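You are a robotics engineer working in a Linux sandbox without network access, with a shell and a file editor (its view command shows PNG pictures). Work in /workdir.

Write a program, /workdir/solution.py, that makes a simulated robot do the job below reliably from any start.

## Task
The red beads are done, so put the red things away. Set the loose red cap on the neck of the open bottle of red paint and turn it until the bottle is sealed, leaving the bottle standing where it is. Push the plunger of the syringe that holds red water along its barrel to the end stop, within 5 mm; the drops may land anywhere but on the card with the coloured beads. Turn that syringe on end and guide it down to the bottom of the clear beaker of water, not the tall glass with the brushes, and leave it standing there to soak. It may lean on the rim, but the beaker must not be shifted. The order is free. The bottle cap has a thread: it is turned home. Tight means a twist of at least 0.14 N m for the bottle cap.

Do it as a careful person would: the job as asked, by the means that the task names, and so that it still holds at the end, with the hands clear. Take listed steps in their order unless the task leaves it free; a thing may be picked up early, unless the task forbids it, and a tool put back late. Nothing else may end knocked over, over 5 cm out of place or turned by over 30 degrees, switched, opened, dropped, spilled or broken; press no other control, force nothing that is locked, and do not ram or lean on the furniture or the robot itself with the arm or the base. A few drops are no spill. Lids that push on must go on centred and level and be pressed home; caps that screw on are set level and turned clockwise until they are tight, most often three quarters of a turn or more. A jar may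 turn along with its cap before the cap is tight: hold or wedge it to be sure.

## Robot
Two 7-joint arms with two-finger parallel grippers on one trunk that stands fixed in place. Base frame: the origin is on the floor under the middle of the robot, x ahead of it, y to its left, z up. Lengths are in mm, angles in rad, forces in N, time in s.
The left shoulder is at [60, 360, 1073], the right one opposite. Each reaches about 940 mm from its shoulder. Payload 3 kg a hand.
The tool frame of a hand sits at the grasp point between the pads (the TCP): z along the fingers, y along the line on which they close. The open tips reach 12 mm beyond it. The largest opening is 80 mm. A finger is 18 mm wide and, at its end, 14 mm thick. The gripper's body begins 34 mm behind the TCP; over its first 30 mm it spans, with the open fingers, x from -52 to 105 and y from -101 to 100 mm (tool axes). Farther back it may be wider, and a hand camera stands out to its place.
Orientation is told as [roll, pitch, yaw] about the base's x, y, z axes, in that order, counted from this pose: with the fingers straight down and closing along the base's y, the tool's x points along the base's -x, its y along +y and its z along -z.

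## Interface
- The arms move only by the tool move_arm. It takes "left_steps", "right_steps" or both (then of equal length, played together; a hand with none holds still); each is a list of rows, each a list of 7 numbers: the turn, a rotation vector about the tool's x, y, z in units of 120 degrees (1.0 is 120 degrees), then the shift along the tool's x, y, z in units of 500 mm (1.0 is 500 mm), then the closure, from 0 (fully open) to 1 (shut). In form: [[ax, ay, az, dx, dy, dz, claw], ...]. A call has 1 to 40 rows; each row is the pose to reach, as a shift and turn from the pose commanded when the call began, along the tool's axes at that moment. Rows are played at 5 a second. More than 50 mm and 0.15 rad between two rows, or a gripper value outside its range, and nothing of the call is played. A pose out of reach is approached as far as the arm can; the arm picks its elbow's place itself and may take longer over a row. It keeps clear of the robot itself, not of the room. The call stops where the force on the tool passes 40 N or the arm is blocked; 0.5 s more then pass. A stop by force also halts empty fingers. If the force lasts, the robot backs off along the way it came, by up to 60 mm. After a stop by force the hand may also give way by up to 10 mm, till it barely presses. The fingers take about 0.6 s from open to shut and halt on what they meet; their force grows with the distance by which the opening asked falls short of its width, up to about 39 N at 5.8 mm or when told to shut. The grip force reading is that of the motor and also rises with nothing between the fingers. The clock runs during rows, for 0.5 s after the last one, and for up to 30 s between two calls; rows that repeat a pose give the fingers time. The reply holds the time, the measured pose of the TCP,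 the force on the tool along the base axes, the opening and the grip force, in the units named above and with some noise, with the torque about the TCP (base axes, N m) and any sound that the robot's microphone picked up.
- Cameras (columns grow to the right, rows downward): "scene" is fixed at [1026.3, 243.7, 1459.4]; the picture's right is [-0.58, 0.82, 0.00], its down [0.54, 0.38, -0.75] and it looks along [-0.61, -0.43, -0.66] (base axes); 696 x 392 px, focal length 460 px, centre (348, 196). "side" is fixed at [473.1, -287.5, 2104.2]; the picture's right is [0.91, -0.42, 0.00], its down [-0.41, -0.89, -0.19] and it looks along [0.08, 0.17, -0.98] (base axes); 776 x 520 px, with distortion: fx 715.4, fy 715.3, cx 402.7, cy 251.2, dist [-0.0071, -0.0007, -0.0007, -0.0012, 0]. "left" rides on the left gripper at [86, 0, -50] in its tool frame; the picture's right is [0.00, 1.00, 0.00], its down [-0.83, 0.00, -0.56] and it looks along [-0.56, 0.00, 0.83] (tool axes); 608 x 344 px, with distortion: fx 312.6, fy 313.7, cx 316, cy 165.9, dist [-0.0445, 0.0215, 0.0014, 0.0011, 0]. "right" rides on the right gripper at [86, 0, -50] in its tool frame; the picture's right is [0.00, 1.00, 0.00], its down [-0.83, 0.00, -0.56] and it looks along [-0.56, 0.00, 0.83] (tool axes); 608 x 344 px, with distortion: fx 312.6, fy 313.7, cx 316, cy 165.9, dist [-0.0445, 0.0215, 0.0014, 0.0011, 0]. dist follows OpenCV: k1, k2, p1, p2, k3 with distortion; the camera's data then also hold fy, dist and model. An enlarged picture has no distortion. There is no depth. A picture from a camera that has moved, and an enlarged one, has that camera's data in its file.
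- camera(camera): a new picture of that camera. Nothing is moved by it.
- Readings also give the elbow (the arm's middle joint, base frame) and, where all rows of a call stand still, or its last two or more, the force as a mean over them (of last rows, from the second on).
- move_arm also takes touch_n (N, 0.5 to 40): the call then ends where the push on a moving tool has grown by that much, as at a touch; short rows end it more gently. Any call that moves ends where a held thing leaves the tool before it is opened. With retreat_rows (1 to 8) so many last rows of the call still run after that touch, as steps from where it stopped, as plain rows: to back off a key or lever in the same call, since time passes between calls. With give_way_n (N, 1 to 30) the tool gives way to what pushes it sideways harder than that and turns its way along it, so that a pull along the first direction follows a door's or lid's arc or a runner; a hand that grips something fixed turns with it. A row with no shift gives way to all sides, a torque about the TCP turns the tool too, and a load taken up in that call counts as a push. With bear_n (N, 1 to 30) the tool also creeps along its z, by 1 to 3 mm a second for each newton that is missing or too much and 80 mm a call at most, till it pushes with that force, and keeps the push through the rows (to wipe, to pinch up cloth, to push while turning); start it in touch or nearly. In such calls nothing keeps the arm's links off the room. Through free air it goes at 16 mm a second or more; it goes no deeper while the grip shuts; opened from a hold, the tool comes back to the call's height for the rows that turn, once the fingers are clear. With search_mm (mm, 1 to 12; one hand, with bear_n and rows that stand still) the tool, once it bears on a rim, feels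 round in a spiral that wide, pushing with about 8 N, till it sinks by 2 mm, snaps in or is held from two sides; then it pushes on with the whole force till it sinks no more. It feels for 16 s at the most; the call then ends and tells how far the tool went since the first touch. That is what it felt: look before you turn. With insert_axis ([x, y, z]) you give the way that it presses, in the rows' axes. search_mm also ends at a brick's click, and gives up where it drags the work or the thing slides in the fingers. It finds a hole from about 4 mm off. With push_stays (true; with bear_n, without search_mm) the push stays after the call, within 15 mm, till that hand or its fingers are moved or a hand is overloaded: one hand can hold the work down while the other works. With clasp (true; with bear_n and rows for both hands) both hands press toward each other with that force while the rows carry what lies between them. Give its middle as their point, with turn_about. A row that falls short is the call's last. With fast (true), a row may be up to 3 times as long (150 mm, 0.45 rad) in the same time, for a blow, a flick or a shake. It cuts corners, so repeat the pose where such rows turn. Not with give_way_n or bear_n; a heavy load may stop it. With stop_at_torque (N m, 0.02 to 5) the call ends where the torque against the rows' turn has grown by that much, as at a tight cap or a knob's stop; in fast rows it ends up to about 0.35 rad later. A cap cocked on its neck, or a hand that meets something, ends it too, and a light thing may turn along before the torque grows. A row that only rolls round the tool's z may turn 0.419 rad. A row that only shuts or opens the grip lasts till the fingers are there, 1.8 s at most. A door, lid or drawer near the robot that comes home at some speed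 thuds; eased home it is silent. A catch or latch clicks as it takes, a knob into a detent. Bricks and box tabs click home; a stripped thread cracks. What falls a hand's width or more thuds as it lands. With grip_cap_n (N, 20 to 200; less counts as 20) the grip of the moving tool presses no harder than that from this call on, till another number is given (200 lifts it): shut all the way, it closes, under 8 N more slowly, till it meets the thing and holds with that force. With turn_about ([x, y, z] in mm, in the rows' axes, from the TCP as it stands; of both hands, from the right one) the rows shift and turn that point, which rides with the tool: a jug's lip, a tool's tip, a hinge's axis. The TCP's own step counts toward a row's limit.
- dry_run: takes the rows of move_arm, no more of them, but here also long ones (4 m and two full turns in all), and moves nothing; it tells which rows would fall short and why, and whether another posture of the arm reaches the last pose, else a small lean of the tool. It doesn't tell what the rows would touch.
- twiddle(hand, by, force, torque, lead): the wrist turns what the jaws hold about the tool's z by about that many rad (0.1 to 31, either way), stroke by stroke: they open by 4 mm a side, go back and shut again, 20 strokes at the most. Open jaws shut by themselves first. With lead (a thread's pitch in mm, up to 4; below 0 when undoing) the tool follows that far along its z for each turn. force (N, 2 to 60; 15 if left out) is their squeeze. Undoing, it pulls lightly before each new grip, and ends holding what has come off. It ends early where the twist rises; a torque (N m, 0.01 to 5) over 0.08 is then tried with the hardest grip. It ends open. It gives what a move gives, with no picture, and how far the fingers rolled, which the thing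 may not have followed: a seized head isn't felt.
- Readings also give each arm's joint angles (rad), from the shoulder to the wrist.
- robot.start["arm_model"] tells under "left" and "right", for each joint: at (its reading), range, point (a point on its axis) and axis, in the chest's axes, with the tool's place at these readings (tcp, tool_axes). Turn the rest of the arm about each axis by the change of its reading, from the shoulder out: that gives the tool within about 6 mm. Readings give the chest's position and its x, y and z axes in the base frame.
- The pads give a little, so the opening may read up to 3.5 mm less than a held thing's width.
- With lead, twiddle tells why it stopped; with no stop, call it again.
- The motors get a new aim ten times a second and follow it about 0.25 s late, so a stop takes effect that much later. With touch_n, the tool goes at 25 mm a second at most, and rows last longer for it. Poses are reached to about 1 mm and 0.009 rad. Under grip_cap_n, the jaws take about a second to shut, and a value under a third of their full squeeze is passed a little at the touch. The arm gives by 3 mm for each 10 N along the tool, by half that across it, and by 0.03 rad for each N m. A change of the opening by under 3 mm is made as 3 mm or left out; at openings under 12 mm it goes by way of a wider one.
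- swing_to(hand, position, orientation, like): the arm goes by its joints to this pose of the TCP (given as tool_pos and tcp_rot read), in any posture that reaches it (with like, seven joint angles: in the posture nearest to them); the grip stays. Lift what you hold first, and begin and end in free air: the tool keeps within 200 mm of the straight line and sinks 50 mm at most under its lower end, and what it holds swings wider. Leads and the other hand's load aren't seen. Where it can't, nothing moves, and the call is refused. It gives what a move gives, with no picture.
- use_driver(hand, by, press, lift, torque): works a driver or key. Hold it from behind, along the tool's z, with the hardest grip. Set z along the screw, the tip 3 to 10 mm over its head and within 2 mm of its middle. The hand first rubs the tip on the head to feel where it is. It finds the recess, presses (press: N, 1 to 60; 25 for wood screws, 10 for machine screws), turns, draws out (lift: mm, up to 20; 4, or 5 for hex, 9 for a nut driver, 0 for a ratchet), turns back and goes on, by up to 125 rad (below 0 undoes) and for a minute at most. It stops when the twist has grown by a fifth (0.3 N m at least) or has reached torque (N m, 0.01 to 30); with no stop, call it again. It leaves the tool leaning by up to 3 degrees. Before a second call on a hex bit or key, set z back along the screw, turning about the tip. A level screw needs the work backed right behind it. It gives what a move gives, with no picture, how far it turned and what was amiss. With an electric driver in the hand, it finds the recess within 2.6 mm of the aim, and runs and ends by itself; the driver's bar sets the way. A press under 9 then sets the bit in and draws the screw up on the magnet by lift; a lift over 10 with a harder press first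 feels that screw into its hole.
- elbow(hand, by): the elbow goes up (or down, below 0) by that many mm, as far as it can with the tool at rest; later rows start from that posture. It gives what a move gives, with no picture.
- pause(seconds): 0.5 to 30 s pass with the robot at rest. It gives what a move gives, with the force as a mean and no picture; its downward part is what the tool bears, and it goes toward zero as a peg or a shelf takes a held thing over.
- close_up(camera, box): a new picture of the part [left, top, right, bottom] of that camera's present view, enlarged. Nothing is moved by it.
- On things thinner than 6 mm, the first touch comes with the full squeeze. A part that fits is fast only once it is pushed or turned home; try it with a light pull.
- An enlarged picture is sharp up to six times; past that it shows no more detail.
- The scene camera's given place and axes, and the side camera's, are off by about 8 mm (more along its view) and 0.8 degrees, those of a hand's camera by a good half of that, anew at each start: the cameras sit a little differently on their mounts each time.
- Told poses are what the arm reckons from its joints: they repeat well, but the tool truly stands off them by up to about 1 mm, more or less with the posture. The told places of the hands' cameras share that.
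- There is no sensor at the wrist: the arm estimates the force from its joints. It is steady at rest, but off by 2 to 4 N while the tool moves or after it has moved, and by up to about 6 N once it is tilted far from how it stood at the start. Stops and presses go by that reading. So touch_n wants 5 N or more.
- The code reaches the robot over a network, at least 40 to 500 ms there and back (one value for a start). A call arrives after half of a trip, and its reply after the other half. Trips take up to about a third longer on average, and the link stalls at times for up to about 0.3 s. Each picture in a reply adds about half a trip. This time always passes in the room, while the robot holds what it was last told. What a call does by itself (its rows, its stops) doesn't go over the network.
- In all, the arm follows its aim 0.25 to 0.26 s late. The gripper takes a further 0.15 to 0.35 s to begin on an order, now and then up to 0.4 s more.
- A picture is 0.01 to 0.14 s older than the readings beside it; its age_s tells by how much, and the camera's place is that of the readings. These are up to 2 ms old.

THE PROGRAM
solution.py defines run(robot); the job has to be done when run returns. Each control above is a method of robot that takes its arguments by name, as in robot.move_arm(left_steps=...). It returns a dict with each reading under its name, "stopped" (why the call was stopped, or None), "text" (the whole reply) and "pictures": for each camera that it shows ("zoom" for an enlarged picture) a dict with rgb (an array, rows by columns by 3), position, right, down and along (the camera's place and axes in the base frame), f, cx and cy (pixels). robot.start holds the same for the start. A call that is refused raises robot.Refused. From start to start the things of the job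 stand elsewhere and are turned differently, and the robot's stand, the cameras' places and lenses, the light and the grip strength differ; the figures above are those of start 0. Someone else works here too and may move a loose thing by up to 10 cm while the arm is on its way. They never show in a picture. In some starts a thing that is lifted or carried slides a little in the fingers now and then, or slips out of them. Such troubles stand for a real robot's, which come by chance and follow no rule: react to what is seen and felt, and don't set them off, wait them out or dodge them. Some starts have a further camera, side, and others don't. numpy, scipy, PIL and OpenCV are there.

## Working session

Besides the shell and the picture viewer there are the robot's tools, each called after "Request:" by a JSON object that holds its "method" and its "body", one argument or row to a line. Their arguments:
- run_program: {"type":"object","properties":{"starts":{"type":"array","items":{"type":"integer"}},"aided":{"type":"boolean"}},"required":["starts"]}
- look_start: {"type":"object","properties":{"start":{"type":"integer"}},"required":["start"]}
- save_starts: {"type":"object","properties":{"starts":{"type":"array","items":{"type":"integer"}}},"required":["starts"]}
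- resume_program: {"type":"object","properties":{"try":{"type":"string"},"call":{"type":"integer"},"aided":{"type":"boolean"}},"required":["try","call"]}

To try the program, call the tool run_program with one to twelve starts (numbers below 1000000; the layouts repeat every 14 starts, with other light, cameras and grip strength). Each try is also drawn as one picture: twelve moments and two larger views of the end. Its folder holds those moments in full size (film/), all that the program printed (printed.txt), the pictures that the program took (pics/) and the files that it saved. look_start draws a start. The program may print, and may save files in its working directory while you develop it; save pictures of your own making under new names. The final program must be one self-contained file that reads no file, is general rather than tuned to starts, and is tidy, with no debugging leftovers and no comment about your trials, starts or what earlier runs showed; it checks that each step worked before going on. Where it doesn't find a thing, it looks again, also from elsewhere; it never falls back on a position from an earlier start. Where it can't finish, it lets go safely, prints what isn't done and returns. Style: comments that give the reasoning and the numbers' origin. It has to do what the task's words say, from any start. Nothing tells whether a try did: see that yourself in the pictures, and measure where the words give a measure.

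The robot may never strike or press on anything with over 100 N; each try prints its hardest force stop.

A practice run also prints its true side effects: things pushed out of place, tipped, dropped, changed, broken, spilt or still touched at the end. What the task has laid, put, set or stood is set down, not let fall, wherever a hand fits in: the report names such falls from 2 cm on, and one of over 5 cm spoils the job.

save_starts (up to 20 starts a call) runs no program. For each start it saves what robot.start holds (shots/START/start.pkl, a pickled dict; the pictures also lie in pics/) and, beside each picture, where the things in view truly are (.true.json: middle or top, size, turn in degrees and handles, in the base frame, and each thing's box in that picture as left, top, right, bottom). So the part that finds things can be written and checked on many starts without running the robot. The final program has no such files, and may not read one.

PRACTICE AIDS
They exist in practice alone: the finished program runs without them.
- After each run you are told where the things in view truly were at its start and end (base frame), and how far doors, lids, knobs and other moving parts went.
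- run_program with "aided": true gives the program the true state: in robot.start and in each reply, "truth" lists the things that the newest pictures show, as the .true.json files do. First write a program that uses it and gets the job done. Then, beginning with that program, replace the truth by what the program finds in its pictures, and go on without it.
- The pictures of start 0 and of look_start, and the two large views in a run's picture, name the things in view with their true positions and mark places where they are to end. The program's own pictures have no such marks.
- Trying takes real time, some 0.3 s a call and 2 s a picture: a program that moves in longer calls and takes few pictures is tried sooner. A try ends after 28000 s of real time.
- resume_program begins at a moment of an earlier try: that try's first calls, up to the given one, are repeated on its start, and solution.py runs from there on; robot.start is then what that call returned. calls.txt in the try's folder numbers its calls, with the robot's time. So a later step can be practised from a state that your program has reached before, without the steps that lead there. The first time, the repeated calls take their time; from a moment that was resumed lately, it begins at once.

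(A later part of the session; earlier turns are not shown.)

View /workdir/view/a.png

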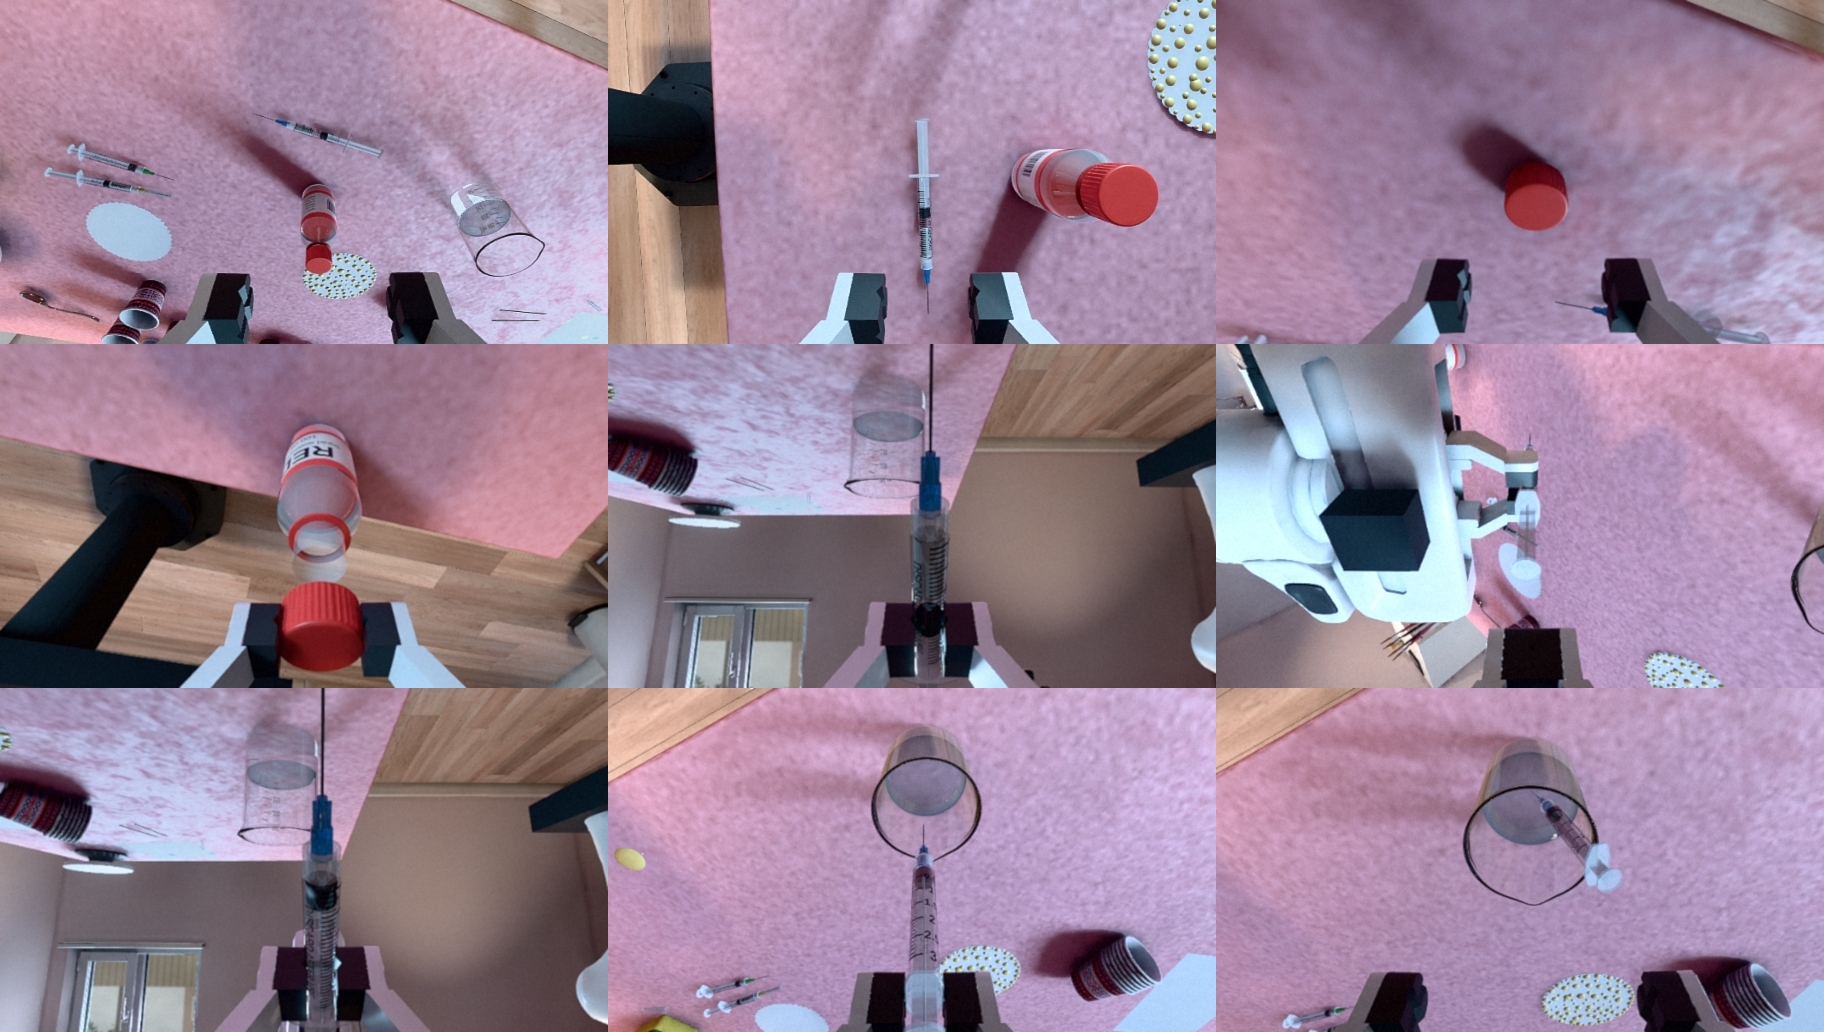

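```bash
cd /workdir && ls -la . src dev tools runs | head -120 && wc -l src/*.py && cat build.sh
```

```text
.:
total 88
drwxr-xr-x 10 agent agent  4096 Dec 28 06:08 .
drwxr-xr-x 22 root  root   4096 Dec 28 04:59 ..
-rwxr-xr-x  1 agent agent   245 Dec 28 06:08 build.sh
drwxr-xr-x  2 agent agent  4096 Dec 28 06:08 dev
drwxr-xr-x  2 agent agent  4096 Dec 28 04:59 pics
drwxr-xr-x 26 agent agent  4096 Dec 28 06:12 runs
drwxr-xr-x 22 agent agent  4096 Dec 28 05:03 shots
-rw-r--r--  1 agent agent 44116 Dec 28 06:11 solution.py
drwxr-xr-x  2 agent agent  4096 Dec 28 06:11 src
drwxr-xr-x  3 agent agent  4096 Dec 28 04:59 start0
drwxr-xr-x  2 agent agent  4096 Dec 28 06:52 tools
drwxr-xr-x  2 agent agent  4096 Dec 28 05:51 view

dev:
total 72
drwxr-xr-x  2 agent agent 4096 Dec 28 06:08 .
drwxr-xr-x 10 agent agent 4096 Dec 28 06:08 ..
-rw-r--r--  1 agent agent 3308 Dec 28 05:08 base0.py
-rw-r--r--  1 agent agent 2341 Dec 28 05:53 cal.pkl
-rw-r--r--  1 agent agent 1395 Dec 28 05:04 e1.py
-rw-r--r--  1 agent agent  914 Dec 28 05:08 e2.py
-rw-r--r--  1 agent agent 1198 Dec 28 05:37 e3.py
-rw-r--r--  1 agent agent 1088 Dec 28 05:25 e4.py
-rw-r--r--  1 agent agent 1991 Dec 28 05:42 e5.py
-rw-r--r--  1 agent agent 2205 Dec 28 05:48 e6.py
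-rw-r--r--  1 agent agent 2915 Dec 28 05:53 t_cal.py
-rw-r--r--  1 agent agent 1270 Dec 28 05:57 t_det.py
-rw-r--r--  1 agent agent 2069 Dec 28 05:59 t_det2.py
-rw-r--r--  1 agent agent  796 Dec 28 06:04 t_det3.py
-rw-r--r--  1 agent agent  642 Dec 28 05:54 t_feat.py
-rw-r--r--  1 agent agent 1221 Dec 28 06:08 t_free.py
-rw-r--r--  1 agent agent 1761 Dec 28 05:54 t_prof.py
-rw-r--r--  1 agent agent 2621 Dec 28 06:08 wrap.py

runs:
total 104
drwxr-xr-x 26 agent agent 4096 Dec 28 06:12 .
drwxr-xr-x 10 agent agent 4096 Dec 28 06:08 ..
drwxr-xr-x  4 agent agent 4096 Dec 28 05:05 002_start0
drwxr-xr-x  4 agent agent 4096 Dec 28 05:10 003_start0
drwxr-xr-x  4 agent agent 4096 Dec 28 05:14 004_start0
drwxr-xr-x  4 agent agent 4096 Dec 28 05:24 005_start0
drwxr-xr-x  4 agent agent 4096 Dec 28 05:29 006_start1
drwxr-xr-x  3 agent agent 4096 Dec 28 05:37 007_start1
drwxr-xr-x  4 agent agent 4096 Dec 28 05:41 008_start1
drwxr-xr-x  4 agent agent 4096 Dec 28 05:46 009_start0
drwxr-xr-x  4 agent agent 4096 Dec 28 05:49 010_start0
drwxr-xr-x  4 agent agent 4096 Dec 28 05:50 010_start1
drwxr-xr-x  4 agent agent 4096 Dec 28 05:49 010_start10
drwxr-xr-x  4 agent agent 4096 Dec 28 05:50 010_start12
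drwxr-xr-x  4 agent agent 4096 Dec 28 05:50 010_start2
drwxr-xr-x  4 agent agent 4096 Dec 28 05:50 010_start3
drwxr-xr-x  4 agent agent 4096 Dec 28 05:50 010_start4
drwxr-xr-x  4 agent agent 4096 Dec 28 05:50 010_start5
drwxr-xr-x  4 agent agent 4096 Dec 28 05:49 010_start6
drwxr-xr-x  4 agent agent 4096 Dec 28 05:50 010_start7
drwxr-xr-x  4 agent agent 4096 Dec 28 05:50 010_start8
drwxr-xr-x  4 agent agent 4096 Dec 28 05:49 010_start9
drwxr-xr-x  4 agent agent 4096 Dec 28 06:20 011_start0
drwxr-xr-x  4 agent agent 4096 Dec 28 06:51 011_start10
drwxr-xr-x  4 agent agent 4096 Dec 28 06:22 011_start2
drwxr-xr-x  4 agent agent 4096 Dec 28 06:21 011_start9

src:
total 60
drwxr-xr-x  2 agent agent  4096 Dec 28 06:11 .
drwxr-xr-x 10 agent agent  4096 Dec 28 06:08 ..
-rw-r--r--  1 agent agent  7284 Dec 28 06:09 a_view.py
-rw-r--r--  1 agent agent  5119 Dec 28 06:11 b_find.py
-rw-r--r--  1 agent agent  4641 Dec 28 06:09 c_calib.py
-rw-r--r--  1 agent agent  6564 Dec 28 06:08 d_hand.py
-rw-r--r--  1 agent agent 17887 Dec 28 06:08 e_job.py

tools:
total 24
drwxr-xr-x  2 agent agent 4096 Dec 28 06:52 .
drwxr-xr-x 10 agent agent 4096 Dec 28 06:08 ..
-rwxr-xr-x  1 agent agent  139 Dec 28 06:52 lg
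-rw-r--r--  1 agent agent  221 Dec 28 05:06 m.py
-rw-r--r--  1 agent agent  723 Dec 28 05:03 mont.py
-rw-r--r--  1 agent agent  563 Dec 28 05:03 summ.py
  168 src/a_view.py
  108 src/b_find.py
   93 src/c_calib.py
  150 src/d_hand.py
  387 src/e_job.py
  906 total
#!/bin/sh
cd /workdir
cat src/a_view.py src/b_find.py src/c_calib.py src/d_hand.py src/e_job.py > solution.py
[ "$1" = dev ] && cat dev/wrap.py $2 >> solution.py
python3 -c "import ast;ast.parse(open('solution.py').read())" && wc -l solution.py
```

```bash
cd /workdir && cat src/a_view.py src/b_find.py
```

```text
"""Put the red things away: cap the paint bottle, empty the syringe, stand it in the beaker.

Everything is found with the two hand cameras, which first calibrate themselves on the
texture of the table's felt. Each thing is looked at again just before it is touched,
and each step is checked by a picture, the grip width or the force before the next one.
Lengths are in mm, angles in rad, forces in N; places are in the robot's base frame.
"""
import math
from functools import cached_property
from itertools import combinations, product
from typing import NamedTuple

import cv2
import numpy as np
from scipy.optimize import least_squares
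from scipy.spatial.transform import Rotation

UP = np.array([0.0, 0.0, 1.0])
DOWN = np.diag([-1.0, 1.0, -1.0])       # the tool's axes at yaw 0, fingers straight down

# The hand as boxes in tool axes: body, the box on its back, camera, wrist.
HAND_BOXES = [[[-33, -102, -130], [33, 102, -34]], [[-53, -20, -130], [0, 20, -34]],
              [[0, -26, -110], [106, 26, -34]], [[-60, -60, -300], [60, 60, -100]]]
TIP = 12.0                              # the fingertips beyond the TCP

# Sizes of the things, measured in calibrated pictures.
CAP_RADIUS, CAP_HEIGHT = 14.0, 16.0
BOTTLE_RADIUS, BOTTLE_HEIGHT = 21.0, 110.0
BEAKER_RADIUS, BEAKER_HEIGHT, BEAKER_FLOOR = 35.0, 95.0, 4.0
# Stations along the syringe, counted from the needle's tip, and its axis' height as it lies.
HUB, BARREL_FRONT, FLANGE, THUMB_REST = 32.5, 45.5, 111.0, 123.5
PLUNGER_TRAVEL = 53.0
BARREL_RADIUS, AXIS_HEIGHT = 4.75, 5.5


# ------------------------------------------------------------------ geometry and pictures

def vec(*numbers):
    return np.array(numbers, float)


def heading(angle):
    return vec(math.cos(angle), math.sin(angle), 0)


def turn(rotation_vector):
    return Rotation.from_rotvec(rotation_vector).as_matrix()


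def apart(a, b):
    """Distance of two places as seen from above."""
    return math.hypot(a[0] - b[0], a[1] - b[1])


def arc(radius, z, half_angle, count, middle=0.0):
    a = middle + np.linspace(-half_angle, half_angle, count)
    return np.stack([radius * np.cos(a), radius * np.sin(a), np.full(count, z)], 1)


def level_grid(centre, half, step):
    """Level lattice of places round a centre; `half` is one half-width or (x, y)."""
    half_x, half_y = np.broadcast_to(half, 2)
    x, y = np.meshgrid(np.arange(-half_x, half_x + step / 2, step),
                       np.arange(-half_y, half_y + step / 2, step), indexing="ij")
    return centre + np.stack([x, y, np.zeros_like(x)], -1)


def sample(image, pixels):
    """Values of a float image at sub-pixel places (..., 2); NaN outside it."""
    flat = np.nan_to_num(pixels.reshape(-1, 2), nan=-9.0).astype(np.float32)
    rows = len(flat) // 1024 + 1            # cv2.remap takes no side over 32767
    values = cv2.remap(image, np.resize(flat, (rows, 1024, 2)), None, cv2.INTER_LINEAR,
                       borderValue=(np.nan,) * 4)
    return values.reshape(rows * 1024, -1)[:len(flat)].reshape(pixels.shape[:-1] + image.shape[2:])


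def mean_seen(values, share=0.7):
    """Mean over the last axis; NaN where less than that share of it was in the picture."""
    seen = np.isfinite(values)
    mean = np.where(seen, values, 0).sum(-1) / np.maximum(seen.sum(-1), 1)
    return np.where(seen.mean(-1) >= share, mean, np.nan)


def ramp(values, low, high):
    return np.clip((values - low) / (high - low), 0, 1)


class View:
    """A hand camera's picture. `mount` corrects the told place: shift and turn, camera axes."""

    FINGER_LINE = 0.26      # the fingertips begin this far (tangent) below the optical axis

    def __init__(self, picture, mount, in_hand=False):
        self.rgb = np.asarray(picture["rgb"], np.float32)
        self.lowest = math.inf if in_hand else self.FINGER_LINE
        self.focal = vec(picture["f"], picture.get("fy", picture["f"]))
        self.centre = vec(picture["cx"], picture["cy"])
        self.dist = np.asarray(picture.get("dist", np.zeros(5)), float)
        told = np.column_stack([picture["right"], picture["down"], picture["along"]])
        self.told = np.asarray(picture["position"], float), Rotation.from_matrix(told).as_matrix()
        self.remount(mount)

    def remount(self, mount):
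        self.position = self.told[0] + self.told[1] @ mount[:3]
        self.axes = self.told[1] @ turn(mount[3:])

    def project(self, points):
        """Pixels of points; NaN where the fingers may hide them, unless the view is `in_hand`."""
        p = (points - self.position) @ self.axes
        depth = np.where(p[..., 2] > 1, p[..., 2], np.nan)
        x, y = p[..., 0] / depth, p[..., 1] / depth
        r2 = x * x + y * y
        # Far outside the picture the lens polynomial would fold back into it.
        r2 = np.where((r2 < 3) & (y < self.lowest), r2, np.nan)
        k1, k2, p1, p2, k3 = self.dist
        gain = 1 + r2 * (k1 + r2 * (k2 + r2 * k3))
        bent = np.stack([x * gain + 2 * p1 * x * y + p2 * (r2 + 2 * x * x),
                         y * gain + p1 * (r2 + 2 * y * y) + 2 * p2 * x * y], -1)
        return bent * self.focal + self.centre

    def at(self, image, points):
        return sample(image, self.project(points))

    def rays(self, pixels):
        """Directions of pixels in the camera's own axes."""
        bent = ((np.asarray(pixels, float) - self.centre) / self.focal).reshape(-1, 1, 2)
        flat = cv2.undistortPoints(bent, np.eye(3), self.dist).reshape(-1, 2)
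        return np.column_stack([flat, np.ones(len(flat))])

    def on_level(self, rays, z):
        d = rays @ self.axes.T
        return self.position + d * ((z - self.position[2]) / d[:, 2])[:, None]

    def around(self, feet, pattern):
        """A round thing's pattern (towards the camera, sideways, up) set on each of `feet`."""
        towards = (self.position - feet) * vec(1, 1, 0)
        towards /= np.linalg.norm(towards, axis=-1, keepdims=True) + 1e-9
        frame = np.stack([towards, np.cross(UP, towards), np.broadcast_to(UP, towards.shape)], -2)
        return feet[..., None, :] + pattern @ frame

    # Colours are taken as ratios, so that they hardly change with the light.
    @cached_property
    def red(self):
        """Red plastic 0.5 to 0.7; the felt under 0.3, its shadows up to 0.45."""
        return (self.rgb[..., 0] - self.rgb[..., 1:].max(-1)) / (self.rgb[..., 0] + 20)

    @cached_property
    def pink(self):
        """The felt about 0.13 in warm and in cold light; white things and the floor near 0."""
        return self.rgb @ np.float32([1, -2, 1]) / (self.rgb @ np.float32([1, 2, 1]) + 40)

    @cached_property
    def blue(self):
        """The blue hub about 0.5; white in bluish light up to 0.3; the other hubs 0."""
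        red, green, blue = np.moveaxis(self.rgb, -1, 0)
        return np.where(blue > green, blue - red, 0) / (blue + red + 70)

    @cached_property
    def light(self):
        return np.log(self.rgb.mean(-1) + 8)

    @cached_property
    def dark_line(self):
        """How much darker than both sides a thin line is, a pixel wider than the line."""
        depth = cv2.morphologyEx(self.light, cv2.MORPH_BLACKHAT, np.ones((9, 9), np.uint8))
        return cv2.GaussianBlur(cv2.dilate(depth, np.ones((2, 2), np.uint8)), (0, 0), 0.7)


# ------------------------------------------------------------------ finding the things

def cap_outline(margin):
    """The outline of a standing cap: its top's far half and its foot's near half."""
    radius = CAP_RADIUS + margin
    return np.vstack([arc(radius, CAP_HEIGHT, 1.5, 11, math.pi), arc(radius, 0, 1.5, 11)])


def cap_score(view, feet):
    """Red within the cap's outline and not beyond it."""
    inside = np.vstack([cap_outline(-2.5)[::2], arc(5, CAP_HEIGHT, 2.4, 4)])
    red = [mean_seen(ramp(view.at(view.red, view.around(feet, pattern)), 0.38, 0.55))
           for pattern in (inside, cap_outline(3.5)[::2])]
    return red[0] - red[1]


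def cap_edge(view, feet):
    inside, outside = (view.at(view.red, view.around(feet, cap_outline(m))) for m in (-0.8, 0.8))
    return mean_seen(np.clip(inside - outside, -0.25, 0.25))


def bottle_score(view, feet):
    """The red collar, and the white label (z 21 to 54) between its two red bands."""
    def red(radius, z, half_angle):
        return view.at(view.red, view.around(feet, arc(radius, z, half_angle, 7)))

    collar = red(12.6, 94.5, 1.9)
    collar = collar - (red(8.5, 95.5, 1.9) + red(17, 94, 1.9)) / 2
    label = red(BOTTLE_RADIUS, 38, 0.8)
    cues = (collar, red(BOTTLE_RADIUS, 59, 0.8) - label, red(BOTTLE_RADIUS, 17, 0.8) - label)
    collar, upper, lower = (mean_seen(np.clip(cue / 0.3, -1, 1)) for cue in cues)
    return 0.45 * collar + 0.35 * upper + 0.2 * lower


def collar_edge(view, feet):
    """The near half of the collar's two edges; the far half is behind the neck."""
    def step(radius, z, half_angle):
        inner, outer = (view.at(view.red, view.around(feet, arc(radius + m, z, half_angle, 25)))
                        for m in (-0.5, 0.5))
        return mean_seen(np.clip(inner - outer, -0.2, 0.2))

    return step(14, 93.7, 1.7) - step(11, 95.7, 1.2)


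def beaker_score(view, feet):
    """The beaker's rim, which shows as a thin dark ring; the rest of it is hardly seen."""
    def dark(radius):
        ring = arc(radius, BEAKER_HEIGHT, math.pi * 19 / 20, 20)
        return mean_seen(ramp(view.at(view.dark_line, feet[..., None, :] + ring), 0.1, 0.45))

    return dark(BEAKER_RADIUS) - dark(BEAKER_RADIUS - 7)


def best_place(views, score, centre, half, step):
    """The place on a level lattice that the views agree on best, and its score."""
    grid = level_grid(centre, half, step).reshape(-1, 3)
    total, count = np.zeros(len(grid)), np.zeros(len(grid))
    for view in views:
        shown = np.flatnonzero(np.isfinite(view.at(view.red, grid + 30 * UP))
                               | np.isfinite(view.at(view.red, grid + 90 * UP)) | (step < 1))
        scores = score(view, grid[shown])
        total[shown] += np.nan_to_num(scores)
        count[shown] += np.isfinite(scores)
    # What few of many views show counts for a little less.
    mean = total / np.maximum(count + 1 - count / len(views), 1)
    return grid[mean.argmax()], mean.max()


def syringe_score(view, hubs, angles):
    """A blue hub with a pale, clear barrel behind it; `angles` point to the needle."""
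    ahead = np.stack([np.cos(angles), np.sin(angles), np.zeros_like(angles)], -1)[..., None, :]

    def along(image, stations, aside=0.0):
        points = hubs[..., None, :] + (HUB - stations)[:, None] * ahead
        return view.at(image, points + aside * np.cross(UP, ahead))

    barrel = np.arange(BARREL_FRONT + 2, FLANGE, 4.0)
    felt = np.minimum(along(view.pink, barrel, -7.5), along(view.pink, barrel, 7.5))
    pale = sum(along(view.pink, barrel, aside) for aside in (-2.5, 0, 2.5)) / 3
    hub = sum(along(view.blue, HUB + vec(-4, -2, 0, 2, 4), aside) for aside in (-1, 1)) / 2
    beyond = np.maximum(along(view.blue, HUB + vec(-9, -7, 7, 9)), 0.2)
    return (mean_seen(np.clip((felt - pale) / 0.06, -1, 1)).clip(0)
            * ((mean_seen(hub) - mean_seen(beyond)) / 0.16).clip(0)) ** 0.5


def find_syringe(views, table):
    """Hub, direction of the needle and score of the best match to the lying syringe.

    The red water does not show through the printed barrel. Of the three syringes the one
    that holds it has a blue hub, so every blue spot is tried as that hub.
    """
    best = (None, None, 0.0)
    for view in views:
        count, _, stats, middles = cv2.connectedComponentsWithStats((view.blue > 0.3).astype(np.uint8))
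        spots = [k for k in range(1, count) if stats[k, cv2.CC_STAT_AREA] >= 3]
        for hub in view.on_level(view.rays(middles[spots]), table + AXIS_HEIGHT) if spots else []:
            angle = 0.0
            for half, step, swing, count in ((0, 1, math.pi, 121), (3, 1, 0.06, 7), (1, 0.25, 0.03, 9)):
                hubs = level_grid(hub, half, step).reshape(-1, 1, 3)
                angles = angle + np.linspace(-swing, swing, count)[None]
                scores = np.nan_to_num(syringe_score(view, hubs, angles))
                i, j = np.unravel_index(scores.argmax(), scores.shape)
                hub, angle = hubs[i, 0], angles[0, j]
            if scores.max() > best[2]:
                best = (hub, angle, scores.max())
    return best
```

```bash
cd /workdir && cat src/c_calib.py src/d_hand.py
```

```text
def label_strip(view, foot):
    """The print on the bottle's label, unrolled by degrees of the base frame's compass."""
    angles = np.radians(np.arange(360))
    ring = BOTTLE_RADIUS * np.stack([np.cos(angles), np.sin(angles), 0 * angles], 1)
    strip = view.at(view.light, foot + ring + np.arange(24, 53.0)[:, None, None] * UP)
    towards = (view.position - foot) * vec(1, 1, 0)
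    facing = ring @ towards > BOTTLE_RADIUS * np.linalg.norm(towards) * math.cos(1.0)
    # Differences along the label keep the print and drop the shading.
    return np.where(facing, np.roll(strip, 2, 1) - np.roll(strip, -2, 1), np.nan)


def label_turn(before, after):
    """Clockwise turn of the bottle between two strips; None if they do not match."""
    degrees = np.arange(-6, 25)
    likeness = []
    for shift in degrees:
        moved = np.roll(before, -shift, 1)
        both = np.isfinite(moved + after)
        likeness.append(np.corrcoef(moved[both], after[both])[0, 1] if both.sum() > 300 else 0)
    return math.radians(degrees[np.argmax(likeness)]) if max(likeness) > 0.5 else None


def bare_felt(views, grid):
    """Which places of a lattice on the table most views show as bare felt."""
    votes = []
    for view in views:
        pink, red = view.at(view.pink, grid), view.at(view.red, grid)
        felt = (pink > 0.55 * np.nanpercentile(pink, 60)) & (red < 0.45)
        votes.append(np.where(np.isfinite(pink), felt, np.nan))
    return mean_seen(np.stack(votes, -1), 0.01) > 0.6


# ------------------------------------------------------------------ calibration

def felt_matches(views, table, reach):
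    """Rays of the same felt patches in pairs of views, sought `reach` lattice steps around."""
    half, step = 18, 1.5        # patches of 55 mm at about the pictures' own resolution
    middle = np.mean([view.position for view in views], 0)
    grid = level_grid(vec(middle[0] + 170, middle[1], table), (250, 300), step)
    maps = []
    for view in views:
        light = view.at(view.light, grid)
        shown = np.isfinite(light)
        light = np.where(shown, light, np.nanmean(light))
        grain = cv2.GaussianBlur(light, (0, 0), 0.8) - cv2.GaussianBlur(light, (0, 0), 4)
        # Clipped, so that the edges of things above the felt do not outweigh its grain.
        maps.append((np.clip(grain, -0.05, 0.05), shown))
    matches, wide = [], half + reach
    for (a, (grain_a, shown_a)), (b, (grain_b, shown_b)) in combinations(zip(views, maps), 2):
        pairs = []
        for i, j in product(*(range(wide, size - wide, 24) for size in grid.shape[:2])):
            patch = np.s_[i - half:i + half + 1, j - half:j + half + 1]
            if not (shown_a[patch].all() and shown_b[patch].all()):
                continue
            fit = cv2.matchTemplate(grain_b[i - wide:i + wide + 1, j - wide:j + wide + 1],
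                                    grain_a[patch], cv2.TM_CCOEFF_NORMED)
            u, v = np.unravel_index(fit.argmax(), fit.shape)
            if fit[u, v] > 0.55 and 0 < min(u, v) and max(u, v) < 2 * reach:
                low, high = fit[[u - 1, u], [v, v - 1]], fit[[u + 1, u], [v, v + 1]]
                shift = vec(u, v) - reach + (low - high) / (2 * (low + high - 2 * fit[u, v]))
                pairs.append((grid[i, j], grid[i, j] + step * vec(*shift, 0)))
        if pairs:
            in_a, in_b = np.swapaxes(pairs, 0, 1)
            matches.append((a, a.rays(a.project(in_a)), b, b.rays(b.project(in_b))))
    return matches


def calibrate(views, table):
    """Mount error of a hand's camera and the table's height; None if the views disagree.

    The told mount is off by up to a centimetre. With the right one, the felt looks the
    same from all poses of the hand, to about 0.2 mm.
    """
    def gaps(unknown):
        for view in views:
            view.remount(unknown[:6])
        level = unknown[6]
        on_felt = [(a.on_level(rays_a, level) - b.on_level(rays_b, level))[:, :2].ravel()
                   for a, rays_a, b, rays_b in matches]
        return np.concatenate(on_felt + [unknown[:3] / 5, unknown[3:6] / 0.01])    # stated errors

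    unknown = vec(0, 0, 0, 0, 0, 0, table)
    for reach in (26, 4):
        matches = felt_matches(views, unknown[6], reach)
        if sum(len(match[1]) for match in matches) < 60:
            return None
        for scatter in (3, 0.4):
            unknown = least_squares(gaps, unknown, loss="cauchy", f_scale=scatter,
                                    x_scale=[1, 1, 1, 0.003, 0.003, 0.003, 1]).x
        spread = np.median(np.abs(gaps(unknown)))
    return (unknown[:6], unknown[6]) if spread < 0.8 else None


# ------------------------------------------------------------------ the hands

class Trouble(Exception):
    """A step did not work; the text tells what was seen or felt."""


class Pose(NamedTuple):
    """The TCP's place; the hand points down, turned by `yaw`, then tipped by `tilt`."""
    place: np.ndarray
    yaw: float
    tilt: np.ndarray = np.zeros(3)

    @property
    def axes(self):
        return turn(self.tilt) @ turn(self.yaw * UP) @ DOWN

    def shifted(self, by):
        return self._replace(place=self.place + by)

    def at_height(self, z):
        return self._replace(place=vec(*self.place[:2], z))


class Hand:
    """One arm with its gripper and camera."""

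    def __init__(self, robot, side):
        self.robot, self.side = robot, side
        self.sign = 1 if side == "left" else -1
        self.shoulder = vec(60, 360 * self.sign, 1073)
        self.mount = np.zeros(6)
        self.claw = 0.0
        self.holds = None
        self.read(robot.start, 0.0)

    def read(self, reply, near_yaw):
        """Take over a reply's readings. The yaw is counted on through whole turns."""
        axes = Rotation.from_euler("xyz", reply[self.side + "_tcp_rot"]).as_matrix() @ DOWN
        tilt = Rotation.align_vectors([axes[:, 2]], [-UP])[0].as_rotvec()
        level = turn(-tilt) @ axes @ DOWN
        yaw = near_yaw + math.remainder(math.atan2(level[1, 0], level[0, 0]) - near_yaw, math.tau)
        self.pose = Pose(vec(*reply[self.side + "_tool_pos"]), yaw, tilt)
        self.force = vec(*reply[self.side + "_force"])
        self.torque = vec(*reply[self.side + "_wrist_torque"])
        self.width = reply[self.side + "_grip_width"]

    def bearing(self, place):
        return math.atan2(place[1] - self.shoulder[1], place[0] - self.shoulder[0])

    def yaws(self, place):
        """Range of the yaw at a place: the last joint's range, less 0.15 at each end."""
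        low, high = sorted((-3.5 * self.sign, 1.93 * self.sign))
        return self.bearing(place) + low, self.bearing(place) + high

    def spare_reach(self, pose):
        """The wrist's centre is 207 behind and 88 beside the TCP and reaches 719."""
        along = pose.axes[:, 2]
        out = pose.place - 207 * along - self.shoulder
        aside = out - (out @ along) * along
        return 719 - np.linalg.norm(out - 88 * aside / np.linalg.norm(aside))

    def within_reach(self, pose):
        """A waypoint, drawn in towards the shoulder if the arm would be at full stretch."""
        while self.spare_reach(pose) < 4:
            pose = pose.shifted(-2 * heading(self.bearing(pose.place)))
        return pose

    def play(self, poses, **options):
        """Play poses as rows; True if a touch that was asked for ended them.

        The rows count from the measured pose, so that any load on the tool is kept.
        """
        start, rows = self.pose, []
        for pose in poses:
            swing = Rotation.from_matrix(start.axes.T @ pose.axes).as_rotvec()
            shift = start.axes.T @ (pose.place - start.place)
            rows.append([*map(float, swing / (math.tau / 3)), *map(float, shift / 500), self.claw])
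        reply = self.robot.move_arm(**{self.side + "_steps": rows}, **options)
        self.read(reply, (start.yaw + poses[-1].yaw) / 2)
        self.check_hold()
        if reply["stopped"] and not ("touch_n" in options and "as was asked" in reply["text"]):
            raise Trouble(f"the {self.side} hand was stopped ({reply['stopped']})")
        return bool(reply["stopped"])

    def check_hold(self):
        if self.holds and self.width < 4:
            lost, self.holds = self.holds, None
            raise Trouble(f"the {lost} slipped out of the {self.side} hand")

    def go(self, goal, step=45, **options):
        """Move in a straight line, in rows of `step` mm and 0.14 rad at the most."""
        start = self.pose
        swing = abs(goal.yaw - start.yaw) + np.linalg.norm(goal.tilt - start.tilt)
        count = math.ceil(max(np.linalg.norm(goal.place - start.place) / step, swing / 0.14, 1))
        poses = [Pose(*(a + (b - a) * k / count for a, b in zip(start, goal)))
                 for k in range(1, count + 1)]
        # A row's turn counts from the call's start and has to stay under half a turn.
        leg = 20 if swing > 2.8 else 40
        return any(self.play(poses[k:k + leg], **options) for k in range(0, count, leg))

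    def settle(self, goal, within=0.4):
        """Go to a pose and take out the millimetre by which a longer move misses it."""
        for _ in range(4):
            self.go(goal, step=25)
            miss = np.linalg.norm(self.pose.place - goal.place)
            if miss < within:
                break
        if miss > 2.5 or abs(self.pose.yaw - goal.yaw) > 0.1:
            raise Trouble(f"the {self.side} arm does not reach {goal.place.round()}")

    def touch(self, way, newtons=5):
        """Move slowly along `way`; True if the tool met something."""
        return self.go(self.pose.shifted(way), step=2, touch_n=newtons)

    def open(self, width):
        self.holds, self.claw = None, 1 - width / 80
        self.play([self.pose])

    def shut(self):
        self.claw = 1.0
        self.play([self.pose])

    def grasp(self, name, width, margin):
        self.shut()
        if abs(self.width - width) > margin:
            found = self.width
            self.open(min(found + 15, 80))
            raise Trouble(f"the {self.side} hand closed to {found:.1f} mm, not on the {name}")
        self.holds = name

    def look(self, in_hand=False):
        return View(self.robot.camera(camera=self.side)["pictures"][self.side], self.mount, in_hand)


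def hand_clearance(pose, opening, table, columns):
    """Least distance of the hand from the table and from columns (foot, radius, height)."""
    fingers = [[-10, -opening / 2 - 22, -34], [10, opening / 2 + 22, 12]]
    boxes = np.array(HAND_BOXES + [fingers], float)
    axes = pose.axes
    lowest = np.minimum(boxes[:-1, 0] * axes[2], boxes[:-1, 1] * axes[2]).sum(1).min()
    least = 4 * (pose.place[2] + lowest - table - 5)    # the table's height is known far better
    for foot, radius, height in columns:
        shell = np.vstack([arc(radius, z, math.pi, 37) for z in np.linspace(0, height, 12)])
        points = ((foot + shell - pose.place) @ axes)[:, None]
        outside = np.maximum(boxes[:, 0] - points, points - boxes[:, 1])
        distance = np.linalg.norm(outside.clip(0), axis=-1) + outside.max(-1).clip(max=0)
        least = min(least, distance.min())
    return least
```

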